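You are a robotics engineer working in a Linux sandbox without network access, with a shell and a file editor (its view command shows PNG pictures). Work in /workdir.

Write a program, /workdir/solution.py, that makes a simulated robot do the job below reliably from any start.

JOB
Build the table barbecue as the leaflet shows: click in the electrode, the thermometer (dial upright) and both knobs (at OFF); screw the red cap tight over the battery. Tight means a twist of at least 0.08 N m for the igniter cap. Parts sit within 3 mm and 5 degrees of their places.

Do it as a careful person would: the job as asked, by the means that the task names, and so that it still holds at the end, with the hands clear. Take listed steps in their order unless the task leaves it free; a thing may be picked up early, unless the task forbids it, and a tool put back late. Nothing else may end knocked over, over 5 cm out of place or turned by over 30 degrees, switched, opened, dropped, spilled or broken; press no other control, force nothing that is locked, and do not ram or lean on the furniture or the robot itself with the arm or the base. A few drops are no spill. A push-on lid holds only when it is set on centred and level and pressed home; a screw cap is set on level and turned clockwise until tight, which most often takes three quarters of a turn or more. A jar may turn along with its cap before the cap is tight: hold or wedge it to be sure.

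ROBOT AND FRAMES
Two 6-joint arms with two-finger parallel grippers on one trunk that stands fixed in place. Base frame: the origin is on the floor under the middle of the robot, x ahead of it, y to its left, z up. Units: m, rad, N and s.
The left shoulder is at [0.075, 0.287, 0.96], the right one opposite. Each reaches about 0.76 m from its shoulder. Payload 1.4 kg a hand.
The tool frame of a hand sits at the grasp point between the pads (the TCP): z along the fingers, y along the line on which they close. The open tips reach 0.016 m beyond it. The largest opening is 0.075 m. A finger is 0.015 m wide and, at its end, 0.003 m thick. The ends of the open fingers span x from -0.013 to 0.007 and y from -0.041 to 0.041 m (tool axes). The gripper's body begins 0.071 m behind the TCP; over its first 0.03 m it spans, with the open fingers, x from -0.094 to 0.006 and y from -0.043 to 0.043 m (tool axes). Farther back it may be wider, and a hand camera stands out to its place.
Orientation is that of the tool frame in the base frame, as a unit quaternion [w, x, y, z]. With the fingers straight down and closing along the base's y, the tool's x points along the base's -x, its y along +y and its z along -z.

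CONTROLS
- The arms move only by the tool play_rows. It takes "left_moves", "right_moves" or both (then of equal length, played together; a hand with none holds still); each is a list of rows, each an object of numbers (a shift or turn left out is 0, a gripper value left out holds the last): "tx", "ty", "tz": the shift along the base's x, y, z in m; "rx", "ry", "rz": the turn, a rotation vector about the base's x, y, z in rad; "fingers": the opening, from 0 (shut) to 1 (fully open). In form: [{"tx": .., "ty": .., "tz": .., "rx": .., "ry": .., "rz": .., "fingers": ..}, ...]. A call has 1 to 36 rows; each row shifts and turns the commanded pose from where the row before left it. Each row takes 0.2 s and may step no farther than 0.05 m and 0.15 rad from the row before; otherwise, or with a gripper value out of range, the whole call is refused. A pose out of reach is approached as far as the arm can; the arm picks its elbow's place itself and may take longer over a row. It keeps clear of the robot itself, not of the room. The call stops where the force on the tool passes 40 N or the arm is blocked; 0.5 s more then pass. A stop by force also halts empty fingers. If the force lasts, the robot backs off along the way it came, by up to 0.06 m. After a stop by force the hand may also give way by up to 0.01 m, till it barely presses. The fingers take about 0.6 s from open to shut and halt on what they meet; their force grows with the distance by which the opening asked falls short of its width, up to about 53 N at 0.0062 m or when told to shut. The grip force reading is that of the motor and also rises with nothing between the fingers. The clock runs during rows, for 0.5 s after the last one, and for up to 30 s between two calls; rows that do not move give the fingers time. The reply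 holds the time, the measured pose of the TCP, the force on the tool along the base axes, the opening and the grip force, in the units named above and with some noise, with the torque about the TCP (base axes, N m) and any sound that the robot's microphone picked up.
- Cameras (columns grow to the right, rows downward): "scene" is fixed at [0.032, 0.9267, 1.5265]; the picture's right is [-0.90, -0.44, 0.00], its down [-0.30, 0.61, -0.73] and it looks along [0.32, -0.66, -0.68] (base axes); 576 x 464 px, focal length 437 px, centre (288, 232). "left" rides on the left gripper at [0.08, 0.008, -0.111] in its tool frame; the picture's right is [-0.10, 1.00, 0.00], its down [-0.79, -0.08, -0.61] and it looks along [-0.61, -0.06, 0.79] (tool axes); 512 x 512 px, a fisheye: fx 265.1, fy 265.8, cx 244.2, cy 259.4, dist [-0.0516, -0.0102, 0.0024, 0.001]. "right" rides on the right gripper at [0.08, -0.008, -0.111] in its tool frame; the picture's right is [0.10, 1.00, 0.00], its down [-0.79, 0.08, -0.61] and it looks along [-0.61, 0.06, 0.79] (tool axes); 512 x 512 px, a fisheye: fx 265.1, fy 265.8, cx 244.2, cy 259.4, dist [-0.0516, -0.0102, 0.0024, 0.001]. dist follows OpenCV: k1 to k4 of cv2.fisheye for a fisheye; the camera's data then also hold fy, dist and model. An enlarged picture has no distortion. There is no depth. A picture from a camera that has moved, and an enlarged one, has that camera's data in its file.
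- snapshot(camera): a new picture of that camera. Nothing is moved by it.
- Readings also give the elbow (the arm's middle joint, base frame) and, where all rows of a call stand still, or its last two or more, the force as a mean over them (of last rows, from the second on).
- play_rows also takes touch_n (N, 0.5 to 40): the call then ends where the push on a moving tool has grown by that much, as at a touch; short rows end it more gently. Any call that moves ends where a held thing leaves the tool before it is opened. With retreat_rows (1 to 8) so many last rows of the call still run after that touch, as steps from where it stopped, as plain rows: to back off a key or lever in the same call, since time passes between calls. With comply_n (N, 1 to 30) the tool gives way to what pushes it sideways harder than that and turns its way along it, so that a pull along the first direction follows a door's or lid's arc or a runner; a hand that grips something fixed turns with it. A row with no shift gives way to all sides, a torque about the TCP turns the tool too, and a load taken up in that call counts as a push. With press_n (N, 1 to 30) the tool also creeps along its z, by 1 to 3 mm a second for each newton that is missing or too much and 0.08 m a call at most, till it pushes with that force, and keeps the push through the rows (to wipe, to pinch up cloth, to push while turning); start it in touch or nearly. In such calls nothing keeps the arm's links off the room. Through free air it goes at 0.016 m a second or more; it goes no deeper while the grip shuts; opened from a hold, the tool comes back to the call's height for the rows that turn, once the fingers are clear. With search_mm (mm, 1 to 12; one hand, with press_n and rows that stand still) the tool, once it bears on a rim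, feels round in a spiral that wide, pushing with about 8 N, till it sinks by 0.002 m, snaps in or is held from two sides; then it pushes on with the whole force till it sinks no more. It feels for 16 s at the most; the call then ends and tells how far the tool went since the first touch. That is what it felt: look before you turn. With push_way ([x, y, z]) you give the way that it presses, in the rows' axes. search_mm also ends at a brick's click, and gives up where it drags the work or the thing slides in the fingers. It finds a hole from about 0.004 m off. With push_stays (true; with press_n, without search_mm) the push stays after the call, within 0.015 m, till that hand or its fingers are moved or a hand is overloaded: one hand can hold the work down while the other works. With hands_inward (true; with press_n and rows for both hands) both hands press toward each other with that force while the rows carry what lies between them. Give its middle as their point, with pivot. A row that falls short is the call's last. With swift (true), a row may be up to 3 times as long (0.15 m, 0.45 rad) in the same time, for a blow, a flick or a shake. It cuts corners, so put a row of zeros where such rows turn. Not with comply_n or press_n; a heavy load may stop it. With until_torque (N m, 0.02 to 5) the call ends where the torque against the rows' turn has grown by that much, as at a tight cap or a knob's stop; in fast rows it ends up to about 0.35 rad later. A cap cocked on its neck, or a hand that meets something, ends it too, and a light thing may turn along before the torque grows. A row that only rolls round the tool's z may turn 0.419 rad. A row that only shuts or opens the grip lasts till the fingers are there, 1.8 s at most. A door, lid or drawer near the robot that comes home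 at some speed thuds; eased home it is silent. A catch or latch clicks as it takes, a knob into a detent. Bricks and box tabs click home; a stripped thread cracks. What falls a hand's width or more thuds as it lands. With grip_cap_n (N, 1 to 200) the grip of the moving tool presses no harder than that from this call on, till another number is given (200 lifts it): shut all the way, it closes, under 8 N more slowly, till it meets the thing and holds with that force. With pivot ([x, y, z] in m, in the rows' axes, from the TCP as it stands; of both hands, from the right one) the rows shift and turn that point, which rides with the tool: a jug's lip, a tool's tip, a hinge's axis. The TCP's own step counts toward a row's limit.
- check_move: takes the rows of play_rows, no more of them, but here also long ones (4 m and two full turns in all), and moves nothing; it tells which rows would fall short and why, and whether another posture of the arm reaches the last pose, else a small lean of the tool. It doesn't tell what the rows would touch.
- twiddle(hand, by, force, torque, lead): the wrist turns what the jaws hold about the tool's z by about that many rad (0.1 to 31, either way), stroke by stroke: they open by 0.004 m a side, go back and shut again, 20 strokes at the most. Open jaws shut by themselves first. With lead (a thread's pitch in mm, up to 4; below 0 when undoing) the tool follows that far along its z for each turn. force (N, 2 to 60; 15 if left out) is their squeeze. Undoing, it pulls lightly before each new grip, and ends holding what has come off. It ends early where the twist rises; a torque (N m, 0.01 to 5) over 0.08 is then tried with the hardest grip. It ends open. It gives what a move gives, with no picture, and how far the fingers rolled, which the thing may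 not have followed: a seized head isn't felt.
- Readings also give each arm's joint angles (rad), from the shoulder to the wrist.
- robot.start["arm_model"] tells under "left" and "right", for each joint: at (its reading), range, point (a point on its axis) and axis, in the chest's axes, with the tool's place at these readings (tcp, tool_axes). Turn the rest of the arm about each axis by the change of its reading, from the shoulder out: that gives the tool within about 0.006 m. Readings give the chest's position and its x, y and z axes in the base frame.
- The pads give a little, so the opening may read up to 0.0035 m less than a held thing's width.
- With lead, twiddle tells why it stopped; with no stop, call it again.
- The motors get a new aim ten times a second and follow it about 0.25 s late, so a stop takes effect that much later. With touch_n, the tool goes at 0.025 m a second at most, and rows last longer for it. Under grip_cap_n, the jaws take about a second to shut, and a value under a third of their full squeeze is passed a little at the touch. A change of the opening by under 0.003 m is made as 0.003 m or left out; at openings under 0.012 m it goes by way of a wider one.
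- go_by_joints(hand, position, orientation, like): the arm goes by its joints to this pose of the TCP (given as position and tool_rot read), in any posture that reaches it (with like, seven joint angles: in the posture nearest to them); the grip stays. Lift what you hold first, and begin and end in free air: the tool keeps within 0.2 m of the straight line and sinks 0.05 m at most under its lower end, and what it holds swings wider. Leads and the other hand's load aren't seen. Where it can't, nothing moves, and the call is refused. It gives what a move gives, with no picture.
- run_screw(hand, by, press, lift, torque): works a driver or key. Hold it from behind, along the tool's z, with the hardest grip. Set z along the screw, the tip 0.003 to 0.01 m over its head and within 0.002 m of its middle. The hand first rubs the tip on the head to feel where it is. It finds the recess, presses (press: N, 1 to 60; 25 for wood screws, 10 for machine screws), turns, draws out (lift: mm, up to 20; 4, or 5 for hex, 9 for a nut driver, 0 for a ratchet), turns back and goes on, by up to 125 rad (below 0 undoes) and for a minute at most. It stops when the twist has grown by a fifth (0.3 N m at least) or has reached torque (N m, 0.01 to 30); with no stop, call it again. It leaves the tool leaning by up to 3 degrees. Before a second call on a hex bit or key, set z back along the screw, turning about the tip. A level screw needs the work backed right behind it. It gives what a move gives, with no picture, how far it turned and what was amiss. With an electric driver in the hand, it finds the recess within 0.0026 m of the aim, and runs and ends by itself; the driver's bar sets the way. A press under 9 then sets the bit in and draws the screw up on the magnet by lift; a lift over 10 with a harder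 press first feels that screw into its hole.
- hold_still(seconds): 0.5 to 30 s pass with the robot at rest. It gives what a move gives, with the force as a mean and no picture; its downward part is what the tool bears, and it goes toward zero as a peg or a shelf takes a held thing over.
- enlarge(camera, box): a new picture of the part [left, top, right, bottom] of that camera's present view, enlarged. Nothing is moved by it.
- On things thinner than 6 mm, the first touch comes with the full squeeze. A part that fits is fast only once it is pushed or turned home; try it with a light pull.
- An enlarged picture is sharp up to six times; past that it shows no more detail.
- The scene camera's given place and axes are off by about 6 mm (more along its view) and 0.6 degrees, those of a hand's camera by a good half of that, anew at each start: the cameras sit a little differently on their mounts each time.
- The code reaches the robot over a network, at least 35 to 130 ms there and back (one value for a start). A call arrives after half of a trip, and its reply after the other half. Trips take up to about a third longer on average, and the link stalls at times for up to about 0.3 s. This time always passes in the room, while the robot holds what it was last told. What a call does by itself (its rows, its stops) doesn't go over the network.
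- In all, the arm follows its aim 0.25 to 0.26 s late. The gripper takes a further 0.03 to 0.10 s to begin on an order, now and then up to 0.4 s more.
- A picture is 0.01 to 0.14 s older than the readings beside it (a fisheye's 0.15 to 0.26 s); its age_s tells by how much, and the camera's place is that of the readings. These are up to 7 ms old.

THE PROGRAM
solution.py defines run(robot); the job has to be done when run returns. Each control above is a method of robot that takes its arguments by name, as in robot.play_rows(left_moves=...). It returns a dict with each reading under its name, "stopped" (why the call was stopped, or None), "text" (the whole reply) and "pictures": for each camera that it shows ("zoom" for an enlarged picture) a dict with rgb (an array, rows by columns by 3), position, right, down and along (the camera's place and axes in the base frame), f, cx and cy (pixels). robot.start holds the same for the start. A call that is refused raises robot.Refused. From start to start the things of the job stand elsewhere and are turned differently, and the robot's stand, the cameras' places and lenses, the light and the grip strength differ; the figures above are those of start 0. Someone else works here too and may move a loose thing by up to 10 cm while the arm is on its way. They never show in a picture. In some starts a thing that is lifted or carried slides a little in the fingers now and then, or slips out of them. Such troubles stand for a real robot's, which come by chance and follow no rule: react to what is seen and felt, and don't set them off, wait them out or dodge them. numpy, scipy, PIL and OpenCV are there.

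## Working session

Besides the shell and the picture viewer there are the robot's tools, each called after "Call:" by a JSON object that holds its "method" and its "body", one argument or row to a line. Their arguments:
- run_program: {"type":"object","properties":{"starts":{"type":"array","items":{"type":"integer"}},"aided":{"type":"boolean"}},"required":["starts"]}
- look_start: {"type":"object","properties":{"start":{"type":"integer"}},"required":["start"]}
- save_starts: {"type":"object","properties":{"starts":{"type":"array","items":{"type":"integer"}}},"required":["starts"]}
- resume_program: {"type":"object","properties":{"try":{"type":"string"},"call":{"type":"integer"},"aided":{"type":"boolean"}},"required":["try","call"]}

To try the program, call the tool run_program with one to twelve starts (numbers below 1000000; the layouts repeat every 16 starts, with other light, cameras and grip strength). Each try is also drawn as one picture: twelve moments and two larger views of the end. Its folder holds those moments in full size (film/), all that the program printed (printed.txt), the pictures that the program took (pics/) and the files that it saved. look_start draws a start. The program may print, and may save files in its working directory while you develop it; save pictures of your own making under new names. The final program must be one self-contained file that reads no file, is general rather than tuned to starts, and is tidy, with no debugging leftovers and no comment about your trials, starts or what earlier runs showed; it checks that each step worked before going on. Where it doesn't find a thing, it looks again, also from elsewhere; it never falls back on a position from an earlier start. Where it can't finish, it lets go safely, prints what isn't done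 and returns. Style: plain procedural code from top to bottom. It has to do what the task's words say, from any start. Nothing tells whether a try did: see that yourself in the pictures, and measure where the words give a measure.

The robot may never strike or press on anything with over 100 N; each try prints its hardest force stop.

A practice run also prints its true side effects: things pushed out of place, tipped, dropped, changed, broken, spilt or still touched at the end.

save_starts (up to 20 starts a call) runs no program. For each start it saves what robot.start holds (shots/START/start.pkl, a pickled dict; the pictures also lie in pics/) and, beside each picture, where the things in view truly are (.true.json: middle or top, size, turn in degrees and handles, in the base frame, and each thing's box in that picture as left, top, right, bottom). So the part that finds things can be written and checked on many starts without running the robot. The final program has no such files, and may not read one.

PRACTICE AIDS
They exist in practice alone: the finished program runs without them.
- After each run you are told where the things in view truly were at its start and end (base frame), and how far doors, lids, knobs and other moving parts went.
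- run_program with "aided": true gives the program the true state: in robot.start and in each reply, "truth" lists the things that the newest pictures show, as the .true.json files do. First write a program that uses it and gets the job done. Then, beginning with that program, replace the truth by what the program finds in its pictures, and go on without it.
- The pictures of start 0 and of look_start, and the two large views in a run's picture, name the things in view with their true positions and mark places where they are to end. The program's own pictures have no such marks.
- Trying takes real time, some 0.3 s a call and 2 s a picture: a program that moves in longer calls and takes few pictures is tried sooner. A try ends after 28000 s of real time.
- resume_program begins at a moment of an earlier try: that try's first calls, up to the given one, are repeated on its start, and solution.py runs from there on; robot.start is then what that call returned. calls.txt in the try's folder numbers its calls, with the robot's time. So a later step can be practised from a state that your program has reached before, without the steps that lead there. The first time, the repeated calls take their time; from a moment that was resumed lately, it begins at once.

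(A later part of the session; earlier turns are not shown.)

```bash
cd /workdir && cat src/d_fit.py src/e_arm.py src/f_world.py
```

```text
# ---------------------------------------------------------------- fitting meshes to pictures


def project(lens, X):
    """Pixels of points that are given in the camera's axes."""
    if "dist" not in lens:
        return X[..., :2] / np.maximum(X[..., 2:], 1e-4) * lens["f"] + (lens["cx"], lens["cy"])
    r = np.hypot(X[..., 0], X[..., 1]) + 1e-12
    t = np.arctan2(r, X[..., 2])
    bent = t * np.polyval(list(lens["dist"])[::-1] + [1], t * t)
    return X[..., :2] * (bent / r)[..., None] * (lens["f"], lens["fy"]) + (lens["cx"], lens["cy"])


def rays(lens, pixels):
    """Unit directions, in the camera's axes, of these pixels."""
    v = (np.asarray(pixels, float) - (lens["cx"], lens["cy"])) / (lens["f"], lens.get("fy", lens["f"]))
    if "dist" not in lens:
        return unit(np.concatenate([v, np.ones_like(v[..., :1])], -1))
    bent = norm(v) + 1e-12
    t = bent
    for _ in range(8):
        t = bent / np.polyval(list(lens["dist"])[::-1] + [1], np.minimum(t * t, 2))
    return np.concatenate([v * (np.sin(t) / bent)[..., None], np.cos(t)[..., None]], -1)


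def in_picture(lens, pixels, border=4):
    height, width = lens["rgb"].shape[:2]
    inside = ((pixels > border) & (pixels < (width - border, height - border))).all(-1)
    if "dist" in lens:
        inside &= norm(pixels - (lens["cx"], lens["cy"])) < 1.0 * lens["f"] - border
    return inside


def sample(image, pixels):
    at = (pixels - 0.5).astype(np.float32)
    return cv2.remap(image, at[..., 0], at[..., 1], cv2.INTER_LINEAR, borderMode=cv2.BORDER_REPLICATE)


def first_hits(directions, bodies):
    """Distance, paint, normal and body number of what each ray meets first; bodies are (mesh, pose in the camera)."""
    count = len(directions)
    depth, paint, normal, body = np.full(count, 9.0), np.zeros(count, int), np.zeros((count, 3)), np.full(count, -1)
    d = directions.astype(np.float32)
    for number, (mesh, T) in enumerate(bodies):
        points = carry(T, mesh["points"])
        middle = (points.max(0) + points.min(0)) / 2
        ratio = norm(points - middle).max() / norm(middle)
        near = np.flatnonzero(d @ unit(middle) > (np.sqrt(1 - ratio ** 2) if ratio < 1 else -1))
        if not len(near):
            continue
        normals = mesh["normals"] @ T[:3, :3].T
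        corners = points[mesh["faces"]]
        offset = (normals * corners[:, 0]).sum(1)
        front = np.flatnonzero(offset < 0)
        corners = unit(corners[front])
        centre = unit(corners.sum(1))
        spread = (corners * centre[:, None]).sum(2).min(1)
        ray, face = np.nonzero(d[near] @ centre.T.astype(np.float32) > (spread - 1e-6).astype(np.float32))
        ray = near[ray]
        walls = np.cross(corners, np.roll(corners, -1, 1))
        inside = (np.einsum("ij,ikj->ik", directions[ray], walls[face]) <= 1e-12).all(1)
        ray, face = ray[inside], front[face[inside]]
        far = offset[face] / np.minimum((directions[ray] * normals[face]).sum(1), -1e-9)
        order = np.argsort(-far)
        order = order[far[order] < depth[ray[order]]]
        ray, face = ray[order], face[order]
        depth[ray], paint[ray], normal[ray], body[ray] = far[order], mesh["paint"][face], normals[face], number
    return depth, paint, normal, body


def edge_points(lens, mesh, T, others, spacing):
    """Points on the visible edges of a mesh at pose T in the camera, with the step in tone expected across them."""
    X = carry(T, mesh["points"])
    facing = ((mesh["normals"] @ T[:3, :3].T) * X[mesh["faces"][:, 0]]).sum(1) < 0
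    a, b, f, g = mesh["edges"].T
    edge = np.flatnonzero((facing[f] != facing[g]) | (mesh["marked"] & facing[f]))
    A, B = X[a[edge]], X[b[edge]]
    length = np.r_[0, np.cumsum(norm(unit(A) - unit(B)) * lens["f"])]
    at = np.arange(spacing / 2, length[-1], spacing)
    k = np.searchsorted(length, at) - 1
    share = (at - length[k]) / (length[k + 1] - length[k])
    P = A[k] + share[:, None] * (B[k] - A[k])
    pixel = project(lens, P)
    keep = in_picture(lens, pixel) & (P[:, 2] > 0.01)
    k, share, P, pixel = k[keep], share[keep], P[keep], pixel[keep]
    along = unit(project(lens, P + 1e-4 * unit(B[k] - A[k])) - pixel)
    across = along[:, ::-1] * (-1, 1)
    directions = np.vstack([unit(P), rays(lens, pixel - 1.2 * across), rays(lens, pixel + 1.2 * across)])
    depth, paint, normal, body = (np.split(v, 3) for v in first_hits(directions, [(mesh, T)] + others))
    far = norm(P)
    seen = depth[0] > far - 0.6 * MM
    for side in (1, 2):
        seen &= (body[side] <= 0) | (depth[side] > far - 3 * MM)
    seen &= (paint[1] != paint[2]) | ((normal[1] * normal[2]).sum(1) < 0.9) | (abs(depth[1] - depth[2]) > 3 * MM)
    step = PAINT_TONES[paint[2]] - PAINT_TONES[paint[1]]
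    step[:, 0] = np.sign(step[:, 0]) * np.maximum(abs(step[:, 0]) - 0.45, 0)
    return dict(P=P[seen], pixel=pixel[seen], across=across[seen], step=step[seen], edge=edge[k][seen],
                share=share[seen])


def picture_tones(lens):
    if "tones" not in lens:
        lens["tones"] = tones(cv2.GaussianBlur(lens["rgb"].astype(np.float32), (0, 0), 0.7))
    return lens["tones"]


def nearby_edges(lens, points, reach, most=5):
    """Offsets (px) and strengths (0 to 1) of the picture's best edges across each point."""
    offsets = np.arange(-reach - 1.5, reach + 2)
    across = points["across"][:, None]
    line = points["pixel"][:, None] + offsets[None, :, None] * across
    profile = sum(sample(picture_tones(lens), line + k * across[..., ::-1] * (1, -1)) for k in (-2, 0, 2)) / 3
    slope = np.diff(profile, axis=1)
    size = norm(points["step"])
    signed = np.maximum((slope * unit(points["step"])[:, None]).sum(2), 0)
    answer = np.where(size[:, None] > 0.3, signed, norm(slope))
    left, mid, right = answer[:, :-2], answer[:, 1:-1], answer[:, 2:]
    peak = (mid > left) & (mid >= right) & in_picture(lens, line[:, 1:-2], 2)
    place = np.arange(-reach, reach + 1) + 0.5 * (right - left) / np.maximum(2 * mid - left - right, 1e-6)
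    faint = (0.016 + 0.045 * np.minimum(size, 1))[:, None]
    strength = peak * mid ** 2 / (mid ** 2 + faint ** 2) * (0.6 + 0.4 * mid / (mid.max(1, keepdims=True) + 1e-9))
    best = np.argsort(-strength, 1)[:, :most]
    return np.take_along_axis(place, best, 1), np.take_along_axis(strength, best, 1)


def pixel_motion(lens, points, C, origin):
    """How each point moves across its edge (px) for a step of the body about origin; C is the camera's pose."""
    P = points["P"]
    pull = np.stack([((project(lens, P + 1e-5 * e) - points["pixel"]) * points["across"]).sum(1)
                     for e in np.eye(3)], 1) / 1e-5 @ C[:3, :3].T
    return np.hstack([pull, np.cross(carry(C, P) - origin, pull)])


def coarse_search(J, place, strength, blur):
    """The shift, in units of the prior, at which most points meet an edge: a narrowing random search."""
    pick = np.random.default_rng(0)
    if len(J) > 260:
        some = pick.choice(len(J), 260, replace=False)
        J, place, strength = J[some], place[some], strength[some]
    span = int(abs(place[strength > 0]).max(initial=1)) + 4
    grid = np.arange(-span, span + 0.5, 0.5)
    mean, root, best = np.zeros(J.shape[1]), np.eye(J.shape[1]), np.zeros(J.shape[1])
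    for _ in range(7):
        width = max(blur, 0.2 * np.median(norm(J @ root)))
        table = (strength[..., None] * np.exp(-0.5 * ((grid - place[..., None]) / width) ** 2)).max(1)
        tries = np.vstack([best, mean + pick.standard_normal((500, len(mean))) @ root.T])
        cell = np.clip(np.rint((tries @ J.T + span) * 2), 0, len(grid) - 1).astype(int)
        score = table[np.arange(len(J)), cell].mean(1) - 0.004 * (tries ** 2).sum(1)
        elite = tries[np.argsort(-score)[:30]]
        best, mean = elite[0], elite.mean(0)
        root = np.linalg.cholesky(1.3 * np.cov(elite.T).reshape(len(mean), -1) + 0.08 * root @ root.T)
    return best


def fit(views, mesh, T, spread, others=(), rounds=3, search=True):
    """Fits a mesh to pictures. views are (lens, camera pose), others (mesh, pose), all in one frame.

    The columns of spread are the steps of T that are as likely as one standard deviation. The result holds the pose,
    the information that the pictures gave about it, the share of edge points that found an edge and their number."""
    start, z = T, np.zeros(spread.shape[1])
    result = dict(T=T, info=np.zeros((6, 6)), pull=np.zeros(6), score=0.0, count=0, z=z)
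    for turn in range(rounds):
        wide = search and turn < max(1, rounds - 2)
        J, place, strength = [], [], []
        for lens, C in views:
            back = inverse(C)
            size = norm(np.ptp(mesh["points"], axis=0)) / norm((back @ T)[:3, 3]) * lens["f"]
            points = edge_points(lens, mesh, back @ T, [(m, back @ S) for m, S in others],
                                 np.clip(size / (25 if wide else 50), 2, 9))
            if len(points["P"]) < 6:
                continue
            J.append(pixel_motion(lens, points, C, T[:3, 3]))
            doubt = np.percentile(norm(J[-1] @ spread), 80) * (2.6 if turn == 0 else 1)
            found = nearby_edges(lens, points, int(np.clip(doubt, 5, 60)) if wide else 5)
            place.append(found[0])
            strength.append(found[1])
        if not J:
            return dict(result, score=0.0, count=0)
        J, place, strength = np.vstack(J), np.vstack(place), np.vstack(strength)
        A = J @ spread
        weight = min(1.0, 120 / len(J)) / 0.7 ** 2
        if wide:
            shrink = 0.4 ** turn
            dz = coarse_search(A * shrink, place, strength, 1.2) * shrink
        else:
            dz = np.zeros_like(z)
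        for width in (2.0, 1.5, 1.2, 1.0, 1.0, 1.0):
            miss = place - (A @ dz)[:, None]
            match = strength * np.exp(-0.5 * (miss / width) ** 2)
            best = match.argmax(1)[:, None]
            w, aim = np.take_along_axis(match, best, 1)[:, 0], np.take_along_axis(place, best, 1)[:, 0]
            dz = np.linalg.solve(A.T * w @ A * weight + np.eye(len(z)), A.T @ (w * aim) * weight - z)
        z = z + dz
        T = nudge(start, spread @ z)
        result = dict(T=T, info=J.T * w @ J * weight, pull=J.T @ (w * (aim - A @ dz)) * weight,
                      score=w.mean(), count=len(w), z=z)
    return result


# ---------------------------------------------------------------- the arms

HANDS = ("left", "right")
SIDE = {"left": -1.0, "right": 1.0}
JOINT_LOW = np.array([-2.583, -1.536, 0.035, -1.536, 0.035, -2.059])
JOINT_HIGH = np.array([3.019, 2.059, 3.054, 1.536, 3.107, 2.059])
SHOULDER, UPPER_ARM, FOREARM, WRIST = 0.02, 0.264, np.array([-0.06, 0, 0.245]), 0.074
WRIST_TO_TCP = np.array([0.044, 0, 0.1663])


def other(hand):
    return HANDS[hand == "left"]


def arm_base(hand):
    return np.array([0.06, -0.3 * SIDE[hand], 0.96])


def arm_chain(hand, q):
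    """A point on each joint's axis, the axes and the tool's pose."""
    s = SIDE[hand]
    R1 = rot_z(s * q[0])
    R4 = R1 @ rot_y(q[1] + q[2] + q[3])
    R5 = R4 @ rot_x(s * q[4])
    R = R5 @ rot_y(q[5]) @ [[1, 0, 0], [0, 0, s], [0, -s, 0]]
    points = np.cumsum([arm_base(hand), R1[:, 0] * SHOULDER, (R1 @ rot_y(q[1]))[:, 2] * UPPER_ARM,
                        R1 @ rot_y(q[1] + q[2]) @ FOREARM, R4[:, 2] * WRIST, np.zeros(3)], 0)
    axes = np.array([s * UP, R1[:, 1], R1[:, 1], R1[:, 1], s * R4[:, 0], R5[:, 1]])
    return points, axes, pose(R, points[5] + R @ WRIST_TO_TCP)


def forward(hand, q):
    return arm_chain(hand, q)[2]


def joint_motion(hand, q, point):
    """The step of a point of the tool (in the base frame) for a turn of each joint."""
    points, axes, _ = arm_chain(hand, q)
    return np.vstack([np.cross(axes, point - points).T, axes.T])


def joints_for(hand, T):
    """Joint angles (elbow up) for one tool pose or a stack of them; NaN where the arm is too short."""
    s = SIDE[hand]
    R = T[..., :3, :3]
    w = T[..., :3, 3] - R @ WRIST_TO_TCP - arm_base(hand)
    swing = np.arctan2(w[..., 1], w[..., 0])
    c, n = np.cos(swing)[..., None], np.sin(swing)[..., None]
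    outward, sideways = c * R[..., 0, :] + n * R[..., 1, :], c * R[..., 1, :] - n * R[..., 0, :]
    q5 = np.arccos(np.clip(s * sideways[..., 2], -1, 1))
    q6 = np.arctan2(s * sideways[..., 0], sideways[..., 1])
    pitch = np.arctan2(outward[..., 2], R[..., 2, 2]) % (2 * np.pi)
    r = np.hypot(w[..., 0], w[..., 1]) - SHOULDER - WRIST * np.sin(pitch)
    u = w[..., 2] - WRIST * np.cos(pitch)
    fore = norm(FOREARM)
    cosine = (r * r + u * u - UPPER_ARM ** 2 - fore ** 2) / (2 * UPPER_ARM * fore)
    bend = np.arccos(np.where(abs(cosine) < 1, cosine, np.nan))
    q2 = np.arctan2(r, u) - np.arctan2(fore * np.sin(bend), UPPER_ARM + fore * np.cos(bend))
    q3 = bend + np.arctan2(-FOREARM[0], FOREARM[2])
    return np.stack([s * swing, q2, q3, pitch - q2 - q3, q5, q6], -1)


def joint_room(q):
    """How far (rad) a posture is from the nearest joint stop and from a straight elbow."""
    room = np.minimum(np.minimum(q - JOINT_LOW, JOINT_HIGH - q).min(-1), (q[..., 2] - 0.5) / 2)
    return np.where(np.isnan(room), -1, room)


# ---------------------------------------------------------------- what is believed: one Kalman filter over all frames
#
# Every node has a parent, a pose T in it and six places in the filter. An arm has fifteen: the zero error of each
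# joint, the sag of three of them under the arm's weight, and the present play in each.

NODES = {}
ARMS = {}
BELIEF = {"cov": np.zeros((0, 0))}
PLAY = np.array([0.07, 0.1, 0.12, 0.15, 0.15, 0.2]) * DEG


def new_places(sigmas):
    old = len(BELIEF["cov"])
    BELIEF["cov"] = np.pad(BELIEF["cov"], (0, len(sigmas)))
    BELIEF["cov"][old:, old:] = np.diag(np.square(sigmas))
    return np.arange(old, old + len(sigmas))


def doubt(across, height, tilt, turn):
    """The spread of a pose, from mm and degrees."""
    return np.diag([across * MM, across * MM, height * MM, tilt * DEG, tilt * DEG, turn * DEG])


def set_node(name, parent, T, spread, **facts):
    """Enters a node, or gives it a new pose that owes nothing to its past."""
    node = NODES.setdefault(name, {})
    if "places" not in node:
        node["places"] = new_places(np.zeros(6))
    node.update(parent=parent, T=T, **facts)
    places = node["places"]
    BELIEF["cov"][places] = 0
    BELIEF["cov"][:, places] = 0
    loosen(name, spread)


def loosen(name, spread):
    places = NODES[name]["places"]
    BELIEF["cov"][np.ix_(places, places)] += spread @ spread.T


def note_pose(hand, read):
    """Enters the tool's pose as the motors tell it; the play in the joints is forgotten as they move."""
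    arm = ARMS[hand]
    q = joints_for(hand, read)
    if np.isnan(q).any():
        q = arm["encoders"]
    moved = abs(q - arm.get("q", q))
    kept = np.exp(-moved.max() / 0.25 - moved / 0.08)
    play = arm["places"][9:]
    arm["errors"][9:] *= kept
    BELIEF["cov"][play] *= kept[:, None]
    BELIEF["cov"][:, play] *= kept
    BELIEF["cov"][play, play] += PLAY ** 2 * (1 - kept ** 2)
    arm["q"] = q


def note_readings(reply):
    for hand in HANDS:
        w, x, y, z = reply[hand + "_tool_rot"]
        ARMS[hand].update(read=pose(Rotation.from_quat([x, y, z, w]).as_matrix(), reply[hand + "_position"]),
                          encoders=np.delete(reply[hand + "_joint angles"], 2), gap=reply[hand + "_finger_gap"],
                          force=np.array(reply.get(hand + "_mean force", reply[hand + "_force"])),
                          torque=np.array(reply[hand + "_wrist_torque"]), squeeze=reply[hand + "_gripper_force"])
        note_pose(hand, ARMS[hand]["read"])


def joint_errors(hand, q):
    """True less read joint angles at this posture, and their dependence on the arm's places in the filter."""
    points, axes, T = arm_chain(hand, q)
    weights = np.array([points[2], points[3], carry(T, [-0.04, 0, -0.13])])
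    levers = np.cross(weights[None] - points[1:4, None], -UP) @ axes[1]
    sag = (levers * np.triu(np.ones((3, 3)))) @ [12, 10, 10] - [5, 4, 0]
    share = np.hstack([np.eye(6), np.eye(6)[:, 1:4] * sag, np.eye(6)])
    return share @ ARMS[hand]["errors"], share


def true_joints(hand):
    return ARMS[hand]["q"] + joint_errors(hand, ARMS[hand]["q"])[0]


def lever(offset):
    """Carries a step over to a point that lies this far off."""
    L = np.eye(6)
    L[:3, 3:] = -skew(offset)
    return L


def both(R):
    return np.kron(np.eye(2), R)


def trace(name):
    """A node's pose in the base frame, and how it steps with each place of the filter."""
    J = np.zeros((6, len(BELIEF["cov"])))
    if name is None:
        return np.eye(4), J
    if name in ARMS:
        arm = ARMS[name]
        error, share = joint_errors(name, arm["q"])
        T = forward(name, arm["q"] + error)
        J[:, arm["places"]] = joint_motion(name, arm["q"] + error, T[:3, 3]) @ share
        return T, J
    node = NODES[name]
    P, J = trace(node["parent"])
    T = P @ node["T"]
    J = lever(T[:3, 3] - P[:3, 3]) @ J
    J[:, node["places"]] += both(P[:3, :3])
    return T, J


def where(name):
    if name in NODES:
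        return where(NODES[name]["parent"]) @ NODES[name]["T"]
    return np.eye(4) if name is None else forward(name, true_joints(name))


def relative(name, base):
    """The pose of a node in the base frame, and how it steps against another node."""
    (T, J), (B, K) = trace(name), trace(base)
    return T, J - lever(T[:3, 3] - B[:3, 3]) @ K


def reparent(name, parent):
    node = NODES[name]
    T, H = relative(name, parent)
    back = inverse(where(parent))
    A = np.eye(len(BELIEF["cov"]))
    A[node["places"]] = both(back[:3, :3]) @ H
    BELIEF["cov"] = A @ BELIEF["cov"] @ A.T
    node.update(parent=parent, T=back @ T)


def root_of(cov):
    values, vectors = np.linalg.eigh(cov + np.eye(6) * 1e-12)
    return vectors * np.sqrt(np.maximum(values, 1e-12))


def apply_change(change):
    for node in NODES.values():
        node["T"] = nudge(node["T"], change[node["places"]])
    for arm in ARMS.values():
        arm["errors"] += change[arm["places"]]


def absorb(name, base, found, info, pull=np.zeros(6)):
    """Takes in that a node stands at the pose found, if base stands where it is believed to, with this information."""
    P, before = BELIEF["cov"], where(base)
    total = np.zeros(len(P))
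    for _ in range(3):
        T, H = relative(name, base)
        moved = where(base) @ inverse(before)
        turn = both(moved[:3, :3])
        now = turn @ info @ turn.T
        gain = P @ H.T @ np.linalg.inv(np.eye(6) + now @ H @ P @ H.T)
        change = gain @ (turn @ pull + now @ (step_to(T, moved @ found) + H @ total)) - total
        apply_change(change)
        total += change
    P = P - gain @ now @ H @ P
    BELIEF["cov"] = (P + P.T) / 2


def spread_against(name, base):
    H = relative(name, base)[1]
    return root_of(H @ BELIEF["cov"] @ H.T)


def take_fit(name, base, result, floor=doubt(0.2, 0.2, 0.15, 0.15)):
    """Absorbs a fit, but trusts it no further than the mesh is true."""
    damp = np.linalg.inv(np.eye(6) + result["info"] @ floor @ floor.T)
    absorb(name, base, result["T"], damp @ result["info"], damp @ result["pull"])


def camera_pose(lens):
    axes = np.array([lens["right"], lens["down"], lens["along"]]).T
    return pose(Rotation.from_matrix(axes).as_matrix(), lens["position"])


def begin_belief(start):
    NODES.clear()
    BELIEF["cov"] = np.zeros((0, 0))
    for hand in HANDS:
        ARMS[hand] = dict(errors=np.zeros(15), places=new_places(np.r_[[2 * DEG] * 6, [0.1 * DEG] * 3, PLAY]),
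                          lead=np.zeros(6))
    note_readings(start)
    for hand in HANDS:
        lens = start["pictures"][hand]
        mount = inverse(ARMS[hand]["read"]) @ camera_pose(lens)
        ARMS[hand].update(mount=mount, lens=lens)
        set_node(hand + " camera", hand, mount, doubt(3.5, 3.5, 0.35, 0.35))
    set_node("table", None, shift(0, 0, 0.74), doubt(0, 3, 0, 0))


def things(*kinds):
    return [name for name, node in NODES.items() if "kind" in node and (not kinds or node["kind"] in kinds)]


def kind_of(name):
    return KINDS[NODES[name]["kind"]]


def holder_of(name):
    return NODES[name]["parent"] if NODES[name]["parent"] in HANDS else None


def load_of(hand):
    return next((name for name in things() if holder_of(name) == hand), None)


def middle_of(name):
    return carry(where(name), (kind_of(name)["shell"]["low"] + kind_of(name)["shell"]["high"]) / 2)


def table_height():
    return NODES["table"]["T"][2, 3]
```

```bash
cd /workdir && cat src/g_motion.py src/h_sight.py src/j_plan.py
```

```text
# ---------------------------------------------------------------- moving an arm

RIG = {}
FRICTION = np.array([0.03, 0.13, 0.02, 0.32, 0.28, 0.4]) * DEG
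SLAB = shell([block(0, 0, 2000, 2000, -500, 0, "table")], 9000)
BEAM = shell([block(0, 0, 135, 440, 860, 965, "hand"), block(0, 0, 80, 80, 0, 1600, "hand")], 9000)
PARKED = {hand: pose(pointing(-0.5 * SIDE[hand]), (0.2, -0.42 * SIDE[hand], 1.02)) for hand in HANDS}


class Trouble(Exception):
    """A step did not go as planned."""


def call(control, **arguments):
    reply = getattr(RIG["robot"], control)(**arguments)
    note_readings(reply)
    return reply


def row_of(step):
    return dict(zip(("tx", "ty", "tz", "rx", "ry", "rz"), np.asarray(step, float).tolist()))


def play(hand, rows, **options):
    """Plays rows, in as many calls as it takes, and tells why they were stopped, if they were."""
    for first in range(0, len(rows), 36):
        stopped = call("play_rows", **{hand + "_moves": rows[first:first + 36]}, **options)["stopped"]
        if stopped:
            ARMS[hand]["lead"][:] = 0
            return stopped
    return None


def set_fingers(hand, gap, squeeze=200, wait=1):
    play(hand, [{"fingers": float(np.clip(gap / WIDEST, 0, 1))}] + [{}] * wait, grip_cap_n=squeeze)


def drive(hand, path, pace=1.0, wait=1, gap=None, **options):
    """Goes through these true joint angles; each joint is led by as much as its friction holds it back."""
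    arm, commands = ARMS[hand], []
    lead = arm["lead"]
    for k, q in enumerate(path):
        if k:
            ahead = path[min(k + 3, len(path) - 1)] - path[k - 1]
            lead = np.where(abs(ahead) > 0.3 * FRICTION, np.sign(ahead) * FRICTION, lead)
        commands.append(forward(hand, q - joint_errors(hand, q)[0] + lead - arm["lead"]))
    arm["lead"] = lead
    rows, last = [], commands[0]
    for T, following in zip(commands[1:], commands[2:] + [None]):
        if following is None or row_share(step_to(last, following)) > pace:
            step = step_to(last, T)
            count = 1 + int(row_share(step) / pace)
            rows += [row_of(step / count)] * count
            last = T
    if gap is not None:
        rows[0] = dict(rows[0], fingers=min(gap / WIDEST, 1.0))
    return play(hand, rows + [{}] * wait, **options)


def row_share(step):
    return max(norm(step[:3]) / 0.045, norm(step[3:]) / 0.14)


def straight(hand, aim):
    """The joint angles along a straight line of the tool."""
    start = where(hand)
    step = step_to(start, aim)
    path = joints_for(hand, np.array([nudge(start, step * t) for t in np.linspace(0, 1, 2 + int(4 * row_share(step)))]))
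    if np.isnan(path).any():
        raise Trouble("out of reach")
    return path


def glide(hand, aim, pace=0.5, **options):
    return drive(hand, straight(hand, aim), pace, **options)


def miss_of(hand, aim, points):
    """How far these points of the tool are from where the aim would put them; height counts less."""
    return norm((carry(aim, points) - carry(where(hand), points)) * (1, 1, 0.35)).max()


def home_in(hand, aim, points, tolerance, tries=6):
    """Small corrections towards the aim. Wrist joints that are nearly right stay, and the big joints make up for them."""
    for _ in range(tries):
        if miss_of(hand, aim, points) < tolerance:
            return True
        q = true_joints(hand)
        step = straight(hand, aim)[-1] - q
        left = np.r_[0, 0, 0, np.where(abs(step[3:]) < 0.3 * DEG, step[3:], 0)]
        J = joint_motion(hand, q, carry(aim, points).mean(0))[:3]
        step += np.r_[np.linalg.solve(J[:, :3], J @ left), 0, 0, 0] - left
        drive(hand, [q, q + 0.8 * step], 0.4)
    return miss_of(hand, aim, points) < tolerance


def obstacles(*apart):
    """All that stands in the room, but for these things and what the hands carry."""
    bodies = [(kind_of(name)["shell"], where(name)) for name in things() if name not in apart and not holder_of(name)]
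    for name in things("stand"):
        bodies.append((SLAB, where(name) @ pose(rot_y(-np.pi / 2), (0.06, 0, 0))))
    return bodies + [(BEAM, np.eye(4))]


def hand_body(hand):
    return hand_at(ARMS[hand]["gap"])["shell"], where(hand)


def arm_dots(hand, postures):
    """Dots on the hand, on what it carries and round the wrist and the forearm, for each posture."""
    dots = hand_at(ARMS[hand]["gap"])["shell"]["dots"][::2]
    load = load_of(hand)
    if load:
        held = kind_of(load)["shell"]["dots"]
        dots = np.vstack([dots, carry(NODES[load]["T"], held[::1 + len(held) // 300])])
    ball = np.vstack([np.eye(3), -np.eye(3)])
    result = []
    for q in postures:
        points, _, T = arm_chain(hand, q)
        links = np.linspace(points[2], points[3], 5)[:, None] + 0.045 * ball
        result.append(np.vstack([carry(T, dots), links.reshape(-1, 3), points[4] + 0.075 * ball]))
    return np.array(result)


def route(hand, goal, margin=0.02):
    """Joint angles along a free way to this posture: direct, or else by one or two postures drawn at random."""
    start = true_joints(hand)
    bodies = obstacles() + [(SLAB, where("table")), hand_body(other(hand))]
    reach = np.array([0.5, 0.5, 0.4, 0.25, 0.2, 0.15])
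    ends = [(q, clearance(arm_dots(hand, [q]), bodies)[0]) for q in (start, goal)]

    def between(a, b):
        return np.linspace(a, b, 2 + int(norm((b - a) * reach) / 0.012))

    def free(postures):
        needed = np.min([room - 2 * MM + 0.25 * norm((postures - q) * reach) for q, room in ends], 0)
        return clearance(arm_dots(hand, postures), bodies) >= np.minimum(needed, margin)

    def open_way(a, b):
        postures = between(a, b)
        return free(postures[::4]).all() and free(postures).all()

    if open_way(start, goal):
        return between(start, goal)
    pick = np.random.default_rng(0)
    posts = start + pick.random((400, 1)) * (goal - start) + pick.standard_normal((400, 6)) * pick.random((400, 1)) * 0.5
    posts = posts[arm_room(hand, posts) > 0.08]
    posts = posts[free(posts)]
    posts = posts[np.argsort(norm((posts - start) * reach) + norm((posts - goal) * reach))][:90]
    from_start, from_goal = [], []
    for post in posts:
        first, last = open_way(start, post), open_way(post, goal)
        ways = ([[post]] if first and last else [[post, b] for b in from_goal[:4]] if first
                else [[a, post] for a in from_start[:4]] if last else [])
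        for way in ways:
            if len(way) == 1 or open_way(*way):
                return np.vstack([between(a, b) for a, b in zip([start] + way, way + [goal])])
        from_start += [post] * bool(first)
        from_goal += [post] * bool(last)
    raise Trouble("no free way")


def arm_room(hand, q):
    return joint_room(q - ARMS[hand]["errors"][:6])


def travel(hand, aim, alone=True, margin=0.02, gap=None):
    """Takes the tool to a pose in free air; the other arm first gets out of the way."""
    if alone and norm(where(other(hand))[:3, 3] - PARKED[other(hand)][:3, 3]) > 0.04:
        travel(other(hand), PARKED[other(hand)], False)
    goal = joints_for(hand, aim)
    if arm_room(hand, goal) < 0:
        raise Trouble("out of reach")
    if drive(hand, route(hand, goal, margin), 0.6 if load_of(hand) else 1.0, 2, gap):
        raise Trouble("the arm met something on its way")
    if row_share(step_to(where(hand), aim)) > 0.6:
        raise Trouble("the arm fell short")


# ---------------------------------------------------------------- looking at things that are known


def picture(hand, around=None):
    """A new picture of a hand's camera, enlarged about these points if any are given."""
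    camera = hand + " camera"
    if around is None:
        lens = RIG["robot"].snapshot(camera=hand)["pictures"][hand]
    else:
        pixels = project(ARMS[hand]["lens"], carry(inverse(where(camera)), around))
        middle, half = (pixels.max(0) + pixels.min(0)) / 2, max(np.ptp(pixels, axis=0).max() / 2 + 10, 36)
        box = np.r_[np.clip(middle - half, 0, 472), np.clip(middle + half, 40, 512)]
        lens = RIG["robot"].enlarge(camera=hand, box=[int(v) for v in box])["pictures"]["zoom"]
    note_pose(hand, camera_pose(lens) @ inverse(ARMS[hand]["mount"]))
    return dict(lens, hand=hand, q=ARMS[hand]["q"], gap=ARMS[hand]["gap"])


def in_the_way(*apart):
    """The meshes that may hide something."""
    return ([(kind_of(name)["mesh"], where(name)) for name in things() if name not in apart]
            + [(hand_at(ARMS[hand]["gap"])["mesh"], where(hand)) for hand in HANDS])


def mesh_error(name, camera):
    """A mesh that is a little too large or too small is seen at a wrong distance."""
    return np.c_[doubt(0.15, 0.15, 0.15, 0.15), np.r_[0.005 * (middle_of(name) - where(camera)[:3, 3]), 0, 0, 0]]


def sight(name, lens, spread):
    """Fits a thing to a picture without changing the belief."""
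    camera = lens["hand"] + " camera"
    return fit([(lens, where(camera))], kind_of(name)["mesh"], where(name), spread, in_the_way(name), rounds=4)


def observe(name, lens, boldness=1.0):
    """Corrects the belief by a thing in a picture; None if too little of it is in view, else whether it was there.

    The search allows for the thing having wandered, and if it has, what was known of its pose is given up."""
    camera, node = lens["hand"] + " camera", NODES[name]
    known = spread_against(name, camera)
    wander = both(where(node["parent"])[:3, :3]) @ node["wander"] * boldness
    result = sight(name, lens, root_of(known @ known.T + wander @ wander.T))
    if result["count"] < 40:
        return None
    if result["score"] < 0.45:
        return False
    error = mesh_error(name, camera)
    step = step_to(where(name), result["T"])
    cov = known @ known.T + error @ error.T
    if step @ result["info"] @ np.linalg.solve(np.eye(6) + cov @ result["info"], step) > 25:
        loosen(name, node["wander"] * boldness)
    take_fit(name, camera, result, error)
    return True


def corners_of(name):
    body = kind_of(name)["shell"]
    return carry(where(name), np.stack(np.meshgrid(*zip(body["low"], body["high"])), -1).reshape(-1, 3))


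def find_own_fingers(hand, lens):
    camera = hand + " camera"
    result = fit([(lens, where(camera))], solid(finger_pieces(ARMS[hand]["gap"])), where(hand),
                 spread_against(hand, camera), [(solid(WRIST_PIECES[:2]), where(hand))], rounds=5)
    if result["score"] > 0.45:
        take_fit(hand, camera, result, doubt(0.3, 0.3, 0.3, 0.3))
    return result["score"]


# ---------------------------------------------------------------- choosing hands and grips

NEVER = 1e3


def alike(facts, T):
    """The poses in which a thing looks the same as in T; a round thing on its side keeps its y axis level."""
    if facts["turns"] == ROUND and abs(T[2, 2]) < 0.9:
        level = np.arctan2(T[2, 1], T[2, 0])
        return np.array([T @ spin(level), T @ spin(level + np.pi)])
    return np.array([T @ spin(2 * np.pi * k / facts["turns"]) for k in range(facts["turns"])])


def lift_at(T):
    """How far a thing at this pose is raised straight up before it travels."""
    x, y, z = carry(inverse(where("firebox")), T[:3, 3])
    if abs(x) < 0.13 and abs(y) < 0.085:
        return max(0.133 - z, 0.035)
    return 0.06 if z < 0.08 else 0.035


def reach_costs(tools, lift):
    """For each hand, what it costs to hold its tool at each of these poses and lifted from it."""
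    costs = []
    for hand in HANDS:
        room = np.minimum(arm_room(hand, joints_for(hand, tools)), arm_room(hand, joints_for(hand, raised(tools, lift))))
        costs.append(np.where(room > 0.05, (np.maximum(0.25 - room, 0) / 0.18) ** 2, NEVER))
    return np.array(costs)


def crowding(room, plenty):
    return np.where(room > 0.6 * MM, 2 * (np.maximum(plenty - room, 0) / plenty) ** 2, NEVER)


def hold_costs(name, poses, ways, lift, gap, bodies=None):
    """What it costs each hand to hold a thing in each way at each pose; without bodies, only the table is minded."""
    tools = poses[None] @ ways[:, None]
    dots = hand_at(gap)["shell"]["dots"]
    tips, rest = dots[dots[:, 2] > -0.03], dots[dots[:, 2] <= -0.03]
    heights = [(tools[..., 2, :3] @ group[ConvexHull(group).vertices].T).min(-1) + tools[..., 2, 3] - table_height()
               for group in (tips, rest)]
    costs = np.where(heights[0] > 0.5 * MM, crowding(heights[1] - MM, 8 * MM), NEVER)
    worth = costs < NEVER
    costs = np.array([costs, costs])
    costs[:, worth] += reach_costs(tools[worth], lift)
    worth = costs.min(0) < NEVER
    if bodies is not None and worth.any():
        steps = np.array([raised(tools[worth], h) for h in (0, 0.012, 0.03)])
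        costs[:, worth] += (crowding(clearance(carry(steps, tips), bodies, 4 * MM).min(0), 4 * MM)
                            + crowding(clearance(carry(steps, rest), bodies, 10 * MM).min(0) - MM, 9 * MM))
    return costs


def spare_spots(name):
    """Poses on the table, between the things that stand on it, where both hands may come at this thing."""
    facts = kind_of(name)
    area = ConvexHull(RIG["tabletop"]).equations
    grid = np.array([(x, y) for x in np.arange(0.24, 0.5, 0.025) for y in np.arange(-0.22, 0.2, 0.025)])
    grid = grid[(grid @ area[:, :2].T + area[:, 2]).max(1) < -0.01]
    bodies, spots = obstacles(name), []
    for number, rest in enumerate(facts["rests"]):
        dots = facts["shell"]["dots"][::3]
        yaws = np.arange(0, 360 if number else 360 / facts["turns"], 15) * DEG
        for yaw in yaws:
            poses = np.array([shift(x, y, table_height()) @ spin(yaw) @ rest for x, y in grid])
            points = carry(poses, dots)
            inside = -(points[..., :2] @ area[:, :2].T + area[:, 2]).max((1, 2))
            room = np.minimum(clearance(points, bodies, 0.04), inside + 0.02)
            price = 2 * (1 - room / 0.04) ** 2 + (norm(grid - (0.33, 0)) / 0.2) ** 2 + NEVER * (room < 0.012)
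            for _ in range(5):
                best = price.argmin()
                if price[best] < NEVER:
                    spots.append((poses[best], price[best]))
                price = np.where(norm(grid - grid[best]) < 0.04, NEVER, price)
    return spots


def plan_move(name, seats):
    """Chooses the hand, the way to hold the thing and where to take it: to a seat, or to a spot for a new grip.

    Returns the hand, its pose in the thing's frame, the point held, the thing's next pose and whether that is a seat."""
    facts, held = kind_of(name), holder_of(name)
    bodies = obstacles(name)
    wide, narrow = facts["width"] + facts["slack"], facts["width"] + 5 * MM
    ways, points, own = facts["tools"], facts["points"], facts["costs"]
    if held:
        ways = np.vstack([ways, inverse(NODES[name]["T"])[None]])
        points, own = np.vstack([points, NODES[name]["point"]]), np.r_[own, NEVER]
        starts, first = where(name)[None], np.full((2, len(ways), 1), NEVER)
        first[HANDS.index(held), -1] = 0
    else:
        starts = alike(facts, where(name))
        first = hold_costs(name, starts, ways, lift_at(starts[0]), wide, bodies) + own[:, None]
    goals = np.vstack([alike(facts, seat) for seat in seats])
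    last = hold_costs(name, goals, ways, lift_at(goals[0]), narrow, bodies)

    def choice(side, way, T, seated):
        turn = inverse(where(name)) @ starts[first[side, way].argmin()]
        return dict(hand=HANDS[side], turn=turn, tool=ways[way], point=points[way], pose=T, seated=seated)

    direct = first.min(2) + last.min(2)
    side, way = np.unravel_index(direct.argmin(), direct.shape)
    best, plan = direct.min(), choice(side, way, goals[last[side, way].argmin()], True)
    last = last.min(2) + own
    if best < 2.5:
        return dict(plan, cost=best)
    used = np.flatnonzero((first.min((0, 2)) < NEVER) | (last.min(0) < NEVER))

    def via(spot, near):
        poses = alike(facts, spot[0])
        costs = hold_costs(name, poses, ways[used], 0.06, wide, near)
        coming = costs + first.min(2)[:, used, None]
        side, way, k = np.unravel_index(coming.argmin(), coming.shape)
        return (coming.min() + (costs.min(2) + last[:, used]).min() + spot[1] + 1.5, side, used[way], poses[k])

    spots = spare_spots(name) if name != "thermometer" else []
    for rough, spot in sorted(((via(spot, None)[0], spot) for spot in spots), key=lambda pair: pair[0])[:25]:
        if rough < best - 0.2:
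            cost, side, way, T = via(spot, bodies)
            if cost < best:
                best, plan = cost, choice(side, way, T, False)
    return dict(plan, cost=best)
```

```bash
cd /workdir && cat src/k_handle.py dev/core.py dev/rt.py dev/truth.py dev/t12.py solution.py
```

```text
# ---------------------------------------------------------------- taking and laying down

ON_TABLE = doubt(3, 0, 0, 3)
SEATED = doubt(1, 1, 1, 1)


def look_at(name, hand):
    """A wide picture for the surroundings and a close one for the thing."""
    lens = picture(hand)
    if name != "firebox":
        observe("firebox", lens)
    return observe(name, lens)


def take(name, plan):
    facts, hand = kind_of(name), plan["hand"]
    NODES[name]["T"] = NODES[name]["T"] @ plan["turn"]
    lift = lift_at(where(name))

    def aim(height):
        return raised(where(name) @ plan["tool"], height)

    travel(hand, aim(lift), gap=facts["width"] + facts["slack"])
    if not look_at(name, hand):
        raise Trouble("not where it was")
    glide(hand, aim(0.02), wait=2)
    if not observe(name, picture(hand, corners_of(name))):
        raise Trouble("not where it was")
    pad = carry(inverse(plan["tool"]), plan["point"])[None]
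    home_in(hand, aim(0.02), pad, 2 * MM, 2)
    glide(hand, aim(MM), 0.3, touch_n=8)
    home_in(hand, aim(0), pad, 0.7 * MM, 3)
    set_fingers(hand, 0, facts["squeeze"])
    if abs(ARMS[hand]["gap"] - facts["width"]) > 5 * MM:
        set_fingers(hand, facts["width"] + facts["slack"])
        glide(hand, raised(where(hand), lift))
        raise Trouble("the fingers missed it")
    note_grip(name, hand, plan)
    glide(hand, raised(where(hand), lift), 0.4, wait=2)
    check_load(name, picture(hand, corners_of(name)))


def note_grip(name, hand, plan):
    """The jaws centre and square what they hold; it can still slide and turn between the pads."""
    T = inverse(where(hand)) @ where(name)
    point = carry(T, plan["point"]) * (1, 0, 1)
    R = rot(np.cross(T[:3, :3] @ plan["tool"][:3, 1], (0, 1, 0))) @ T[:3, :3]
    T = pose(R, point - R @ plan["point"])
    arm = lever(T[:3, 3] - point)
    set_node(name, hand, T, arm @ np.diag([MM, 0.4 * MM, MM, DEG, 2 * DEG, DEG]), point=plan["point"],
             wander=arm @ np.diag([2 * MM, 0.3 * MM, 2 * MM, DEG, 4 * DEG, DEG]))


def check_load(name, lens):
    hand = holder_of(name)
    if ARMS[hand]["gap"] < kind_of(name)["width"] - 6 * MM:
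        raise Trouble("it slipped out")
    if observe(name, lens) is False and not observe(name, lens, 3):
        raise Trouble("it has shifted in the fingers")


def let_go(name, host, lift, slack):
    hand = holder_of(name)
    set_fingers(hand, kind_of(name)["width"] + slack)
    reparent(name, host)
    loosen(name, SEATED)
    NODES[name]["wander"] = SEATED
    glide(hand, raised(where(hand), 0.02), 0.2, wait=0)
    glide(hand, raised(where(hand), lift - 0.02), wait=2)


def tool_for(name, host, seat, height):
    """The tool's pose that holds the thing this high over a seat in the host's frame."""
    return raised(where(host) @ seat, height) @ inverse(NODES[name]["T"])


def lay_on_table(name, T):
    hand, seat = holder_of(name), inverse(where("table")) @ T
    travel(hand, tool_for(name, "table", seat, 0.05))
    check_load(name, picture(hand, corners_of(name)))
    glide(hand, tool_for(name, "table", seat, 0.008))
    glide(hand, tool_for(name, "table", seat, -0.012), 0.06, touch_n=3)
    let_go(name, "table", 0.06, kind_of(name)["slack"])
    T = NODES[name]["T"]
    T = pose(rot(np.cross(T[:3, :3] @ seat[2, :3], UP)) @ T[:3, :3], (T[0, 3], T[1, 3], seat[2, 3]))
    set_node(name, "table", T, doubt(3, 0.1, 0.1, 3), wander=ON_TABLE)
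    if not look_at(name, hand):
        raise Trouble("not where it was put")


def seat_at(x, y, z):
    return shift(x * MM, y * MM, z * MM)


# The seats in the host's frame, the heights over them at which the part is lined up, the points of it that count,
# the sideways tolerance there, and the force that presses it home.
SEATS = {
    "electrode": dict(seats=[seat_at(-52, 0, 39.3)], gates=[12], points=[(0, 0, 0)], tolerance=0.4, press=20),
    "cup": dict(seats=[seat_at(0, 1.1, 29.5)], gates=[12], points=[(0, -45, 0), (0, 45, 0)], tolerance=0.9, press=0),
    "burner": dict(seats=[seat_at(80, 0, 41), seat_at(-80, 0, 41)], gates=[14], points=[(0, -57, 0), (0, 57, 0)],
                   tolerance=0.7, press=0),
    "tent": dict(seats=[seat_at(x, 0, 68.7) for x in (0, 80, -80)], gates=[32], points=[(0, -74, 0), (0, 74, 0)],
                 tolerance=0.6, press=0),
    "grate": dict(seats=[seat_at(x, 0, 97.5) for x in (-63, 63)], gates=[24], points=[(0, -78, 0), (0, 78, 0)],
                  tolerance=0.7, press=0),
    "knob": dict(seats=[seat_at(x, -122, 98) for x in (-80, 80)], gates=[15], points=[(0, 0, 0), (0, 8, 0)],
                 tolerance=0.4, press=20),
    "battery": dict(seats=[seat_at(0, -122, 62)], gates=[41], points=[(0, 0, 0)], tolerance=0.4, press=0),
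    "cap": dict(seats=[seat_at(0, -122, 92)], gates=[22], points=[(0, 0, 0)], tolerance=0.5, press=0),
    "hood": dict(seats=[seat_at(0, 0, 108)], gates=[14], points=[(-100, 0, 0), (100, 0, 0)], tolerance=1.0, press=0),
    "thermometer": dict(seats=[seat_at(0, -36.4, 45)], gates=[27], points=[(0, 0, 0)], tolerance=0.4, press=20),
}


def host_of(name):
    return "hood" if name == "thermometer" else "firebox"


def line_up(name, seat, height, rounds=3):
    """Looks and corrects in turn until the held part is over its seat."""
    hand, host, rule = holder_of(name), host_of(name), SEATS[NODES[name]["kind"]]
    for turn in range(rounds + 1):
        lens = picture(hand)
        observe(host, lens)
        check_load(name, lens)
        if NODES[name]["kind"] in ("electrode", "knob", "battery", "cap", "thermometer"):
            lens = picture(hand, np.vstack([corners_of(name), carry(where(host) @ seat, [(0.02, 0.02, 0), (-0.02, -0.02, 0)])]))
            observe(host, lens)
            check_load(name, lens)
        points = carry(NODES[name]["T"], np.array(rule["points"]) * MM)
        aim = tool_for(name, host, seat, height)
        if turn == rounds or miss_of(hand, aim, points) < rule["tolerance"] * MM * 1.3:
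            return
        home_in(hand, aim, points, rule["tolerance"] * MM)


def seat_error(name, seat):
    return step_to(where(host_of(name)) @ seat, where(name))


def put_in(name, T):
    hand, host, rule = holder_of(name), host_of(name), SEATS[NODES[name]["kind"]]
    seat, lift = inverse(where(host)) @ T, lift_at(T)
    lift = max(lift, rule["gates"][0] * MM + 0.015)
    travel(hand, tool_for(name, host, seat, lift))
    line_up(name, seat, lift, 0)
    for gate in rule["gates"]:
        glide(hand, tool_for(name, host, seat, gate * MM), 0.4, wait=2)
        line_up(name, seat, gate * MM)
    glide(hand, tool_for(name, host, seat, -0.006), 0.08, touch_n=4)
    line_up(name, seat, 0, 0)
    if rule["press"]:
        play(hand, [{}] * 10, press_n=rule["press"], push_way=[0, 0, -1])
        line_up(name, seat, 0, 0)
    let_go(name, host, lift, 6 * MM)
    look_at(name, hand)


def fit_part(name, seats):
    for _ in range(4):
        goals = [where(host_of(name)) @ seat for seat in seats]
        plan = plan_move(name, goals)
        if plan["cost"] >= NEVER:
            raise Trouble("no way to hold it")
        if not holder_of(name):
            take(name, plan)
        elif plan["seated"]:
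            return put_in(name, plan["pose"])
        else:
            lay_on_table(name, plan["pose"])


import os
os.environ['OPENBLAS_NUM_THREADS']='1'
import glob,pickle,time,sys,json
for _f in sorted(glob.glob('/workdir/src/[a-y]_*.py')): exec(compile(open(_f).read(),_f,'exec'))
np.set_printoptions(precision=4,suppress=True,linewidth=170)
def cpose(p): return pose(Rotation.from_matrix(np.array([p['right'],p['down'],p['along']]).T).as_matrix(),p['position'])
def draw(lens,bodies,sc=1.5,others=(),col=(255,0,255),crop=None,sp=3):
    im=cv2.resize(lens['rgb'],None,fx=sc,fy=sc,interpolation=cv2.INTER_CUBIC)
    for i,(m,T) in enumerate(bodies):
        e=edge_points(lens,m,T,[b for j,b in enumerate(bodies) if j!=i]+list(others),sp)
        for u in e['pixel']:
            x,y=(u*sc).astype(int);im[y,x]=col
            if sc>1.4: im[y-1:y+1,x-1:x+1]=col
    return im
def sheet(ims,cols,out='/workdir/v/a.png',labels=None):
    h=max(i.shape[0] for i in ims);w=max(i.shape[1] for i in ims);M=np.zeros((h*((len(ims)+cols-1)//cols),w*cols,3),np.uint8)
    for k,i in enumerate(ims):
        i=np.ascontiguousarray(i)
        if labels: cv2.putText(i,str(labels[k]),(3,14),0,.45,(255,255,0))
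        M[k//cols*h:k//cols*h+i.shape[0],k%cols*w:k%cols*w+i.shape[1]]=i
    cv2.imwrite(out,M[...,::-1])
def refine(build,p,groups,fixed=(),iters=8,scan=3.0,prior=2.0,pose_sd=(0.004,0.02),verbose=True,sp=4):
    """groups: dicts with views [(lens,C)], T, others; refines shape p and each T"""
    p=dict(p);keys=[k for k in p if k not in fixed];K=len(keys)
    for it in range(iters):
        M={}
        for arg in {v[2:] for g in groups for v in g['views']}:
            m=build(p,*arg);M[arg]=m,np.stack([(build({**p,k:p[k]+0.01},*arg)['points']-m['points'])/0.01 for k in keys],-1)
        data=[]
        for g in groups:
            Js,Jp,pl,st=[],[],[],[]
            for lens,C,*arg in g['views']:
                m,dV=M[tuple(arg)]
                B=inverse(C);e=edge_points(lens,m,B@g['T'],[(a,B@S) for a,S in g.get('others',[])],sp)
                if len(e['P'])<5: continue
                J=pixel_motion(lens,e,C,g['T'][:3,3]);a,b=m['edges'][e['edge'],:2].T;s=e['share'][:,None,None]
                Js.append(np.einsum('ij,ijk->ik',J[:,:3]@g['T'][:3,:3],dV[a]*(1-s)+dV[b]*s));Jp.append(J)
                f=nearby_edges(lens,e,int(np.clip(np.median(norm(J[:,:3]))*scan*MM+3,6,40)),8);pl.append(f[0]);st.append(f[1])
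            data.append([np.vstack(x) for x in (Js,Jp,pl,st)])
        Js=np.vstack([d[0] for d in data]);pl=np.vstack([d[2] for d in data]);st=np.vstack([d[3] for d in data])
        dp=np.zeros(K);cur=np.zeros(len(Js))
        if it<iters-2:
            for k in np.random.permutation(K):
                i=np.flatnonzero(abs(Js[:,k])>0.05)
                if len(i)<10: continue
                ts=np.linspace(-scan,scan,25)
                sc=[(st[i]*np.exp(-.5*((pl[i]-(cur[i]+Js[i,k]*t)[:,None])/1.2)**2)).max(1).mean()-0.002*t*t for t in ts]
                dp[k]=ts[np.argmax(sc)];cur+=Js[:,k]*dp[k]
        dx=[np.zeros(6) for g in groups];W=np.diag(1/np.repeat(pose_sd,3)**2)
        for wd in (1.8,1.4,1.1,1,1):
            H=np.eye(K)/prior**2*10;r=np.zeros(K);back=[];tot=[]
            for (A,B,pl,st),x,g in zip(data,dx,groups):
                mt=st*np.exp(-.5*((pl-(A@dp+B@x)[:,None])/wd)**2);j=mt.argmax(1);w=mt[np.arange(len(j)),j];aim=pl[np.arange(len(j)),j];tot.append(w.mean())
                Hb=np.linalg.inv(B.T*w@B+g.get('W',W));AB=A.T*w@B;rb=B.T@(w*aim)
                H+=A.T*w@A-AB@Hb@AB.T;r+=A.T@(w*aim)-AB@Hb@rb;back.append((Hb,AB,rb))
            dp=np.linalg.solve(H,r);dx=[Hb@(rb-AB.T@dp) for Hb,AB,rb in back]
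        for k,d in zip(keys,dp): p[k]=round(float(p[k]+d),2)
        for g,x,t in zip(groups,dx,tot): g['T']=nudge(g['T'],x);g['score']=t
        if verbose: print(it,round(np.mean(tot),3),round(min(tot),2),round(abs(dp).max(),2),end=' | ')
    print();print('dict('+','.join(f'{k}={v:g}' for k,v in p.items())+')')
    return p

def rpose(r,h): return pose(Rotation.from_quat(r[h+'_tool_rot'],scalar_first=True).as_matrix(),r[h+'_position'])
def camspread(C,T,dp=0.005,dr=0.03): return np.block([[np.eye(3)*dp,-skew(T[:3,3]-C[:3,3])*dr],[np.zeros((3,3)),np.eye(3)*dr]])
import glob,pickle,time,sys,json
for _f in sorted(glob.glob('/workdir/src/[a-y]_*.py')): exec(compile(open(_f).read(),_f,'exec'))
np.set_printoptions(precision=4,suppress=True,linewidth=170)
STAND={0:(.232,.028),1:(.257,.013),2:(.28,.02),3:(.243,-.015),4:(.261,-.03),5:(.22,.003),6:(.209,.008),7:(.287,-.02),8:(.25,.013),9:(.218,.02),10:(.222,-.018),11:(.241,.036),12:(.252,.002),13:(.248,-.026),14:(.233,.024),15:(.24,-.018)}
def all_truth(s):
    T={}
    for f in glob.glob(f'/workdir/shots/{s%16}/pics/*.true.json'):
        for t in json.load(open(f))['things']: T[t['name'],tuple(t['centre'])]=t
    return list(T.values())
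def truth_kind(t): return {'tube':'burner'}.get(t['name'].split()[-1],t['name'].split()[-1])
def truth_pose(t):
    k=truth_kind(t);T=pose(rot_z(t['yaw']*DEG),[*t['centre'][:2],t['foot_top_z'][0]-.74])
    if k=='firebox': T=T@shift(0,.0305,0)
    if k=='knob': T=T@shift(0,-.001,0)
    if k in('electrode','thermometer','battery'): T=pose(rot_z(t['yaw']*DEG)@rot_y(t['tilt']*DEG),np.array(t['centre'])-[0,0,.74])@shift(0,0,-t['size'][2]/2)
    return T
def enter_truth(tr,s,sd=1):
    cnt={}
    for t in tr:
        k=truth_kind(t);cnt[k]=cnt.get(k,0)+1;n=k+(f' {cnt[k]}' if k in('burner','tent','grate','knob') else '')
        set_node(n,'table',truth_pose(t),doubt(sd,.1,.05,sd),kind=k,wander=ON_TABLE if k!='firebox' else doubt(1.5,0,0,.7))
        if k=='firebox': set_node('stand','table',shift(t['centre'][0]+STAND[s%16][0],t['centre'][1]+STAND[s%16][1],0),doubt(8,0,0,.5),kind='stand',wander=doubt(0,0,0,0))
    RIG['tabletop']=np.vstack([corners_of(n)[:,:2] for n in things()])
exec(open('/workdir/dev/core.py').read());exec(open('/workdir/dev/truth.py').read())
describe_kinds();print({k:len(v.get('tools',[])) for k,v in KINDS.items()})
for s in map(int,sys.argv[1:]):
    st=pickle.load(open(f'shots/{s}/start.pkl','rb'));begin_belief(st);enter_truth(all_truth(s),s)
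    o=[]
    for k in SEATS:
        for n,seat in zip(things(k),SEATS[k]['seats']):
            t=time.time();p=plan_move(n,[where(host_of(n))@seat])
            R=p['tool'][:3,:3];o.append(f"{n}:{p['hand'][0]}{'' if p['seated'] else '>'}{np.degrees(np.arctan2(-R[2,0],-R[2,2])):.0f} {p['cost']:.1f}"+(f' {time.time()-t:.0f}s' if time.time()-t>2 else ''))
            set_node(n,host_of(n),seat,SEATED)
    print(s,' | '.join(o))
exec(open('/workdir/dev/rt.py').read())
def run(robot):
    RIG['robot']=robot;describe_kinds();begin_belief(robot.start);log=[]
    for h,p,yaw,pitch in [('right',(.2,-.42,1.02),-.5,0),('left',(.33,.2,1.05),-.15,.25),('left',(.36,.16,1.0),-1.1,.3),('left',(.36,.3,1.0),.8,.3),('left',(.33,.5,1.03),.4,.25),('left',(.45,.42,1.02),.2,.45),
       ('right',(.33,0,1.04),.6,.25),('right',(.45,.0,1.0),1.3,.45),('right',(.32,-.2,1.05),0,.2),('right',(.48,-.16,1.0),0,.45)]:
        travel(h,pose(pointing(yaw,pitch),p),alone=len(log)>0)
        l=picture(h);log.append(l)
        if len(log)==1:
            travel('left',PARKED['left']);sc=robot.snapshot(camera='scene')
    pickle.dump(dict(start=robot.start,pics=log,scene=sc),open('survey.pkl','wb'))
```

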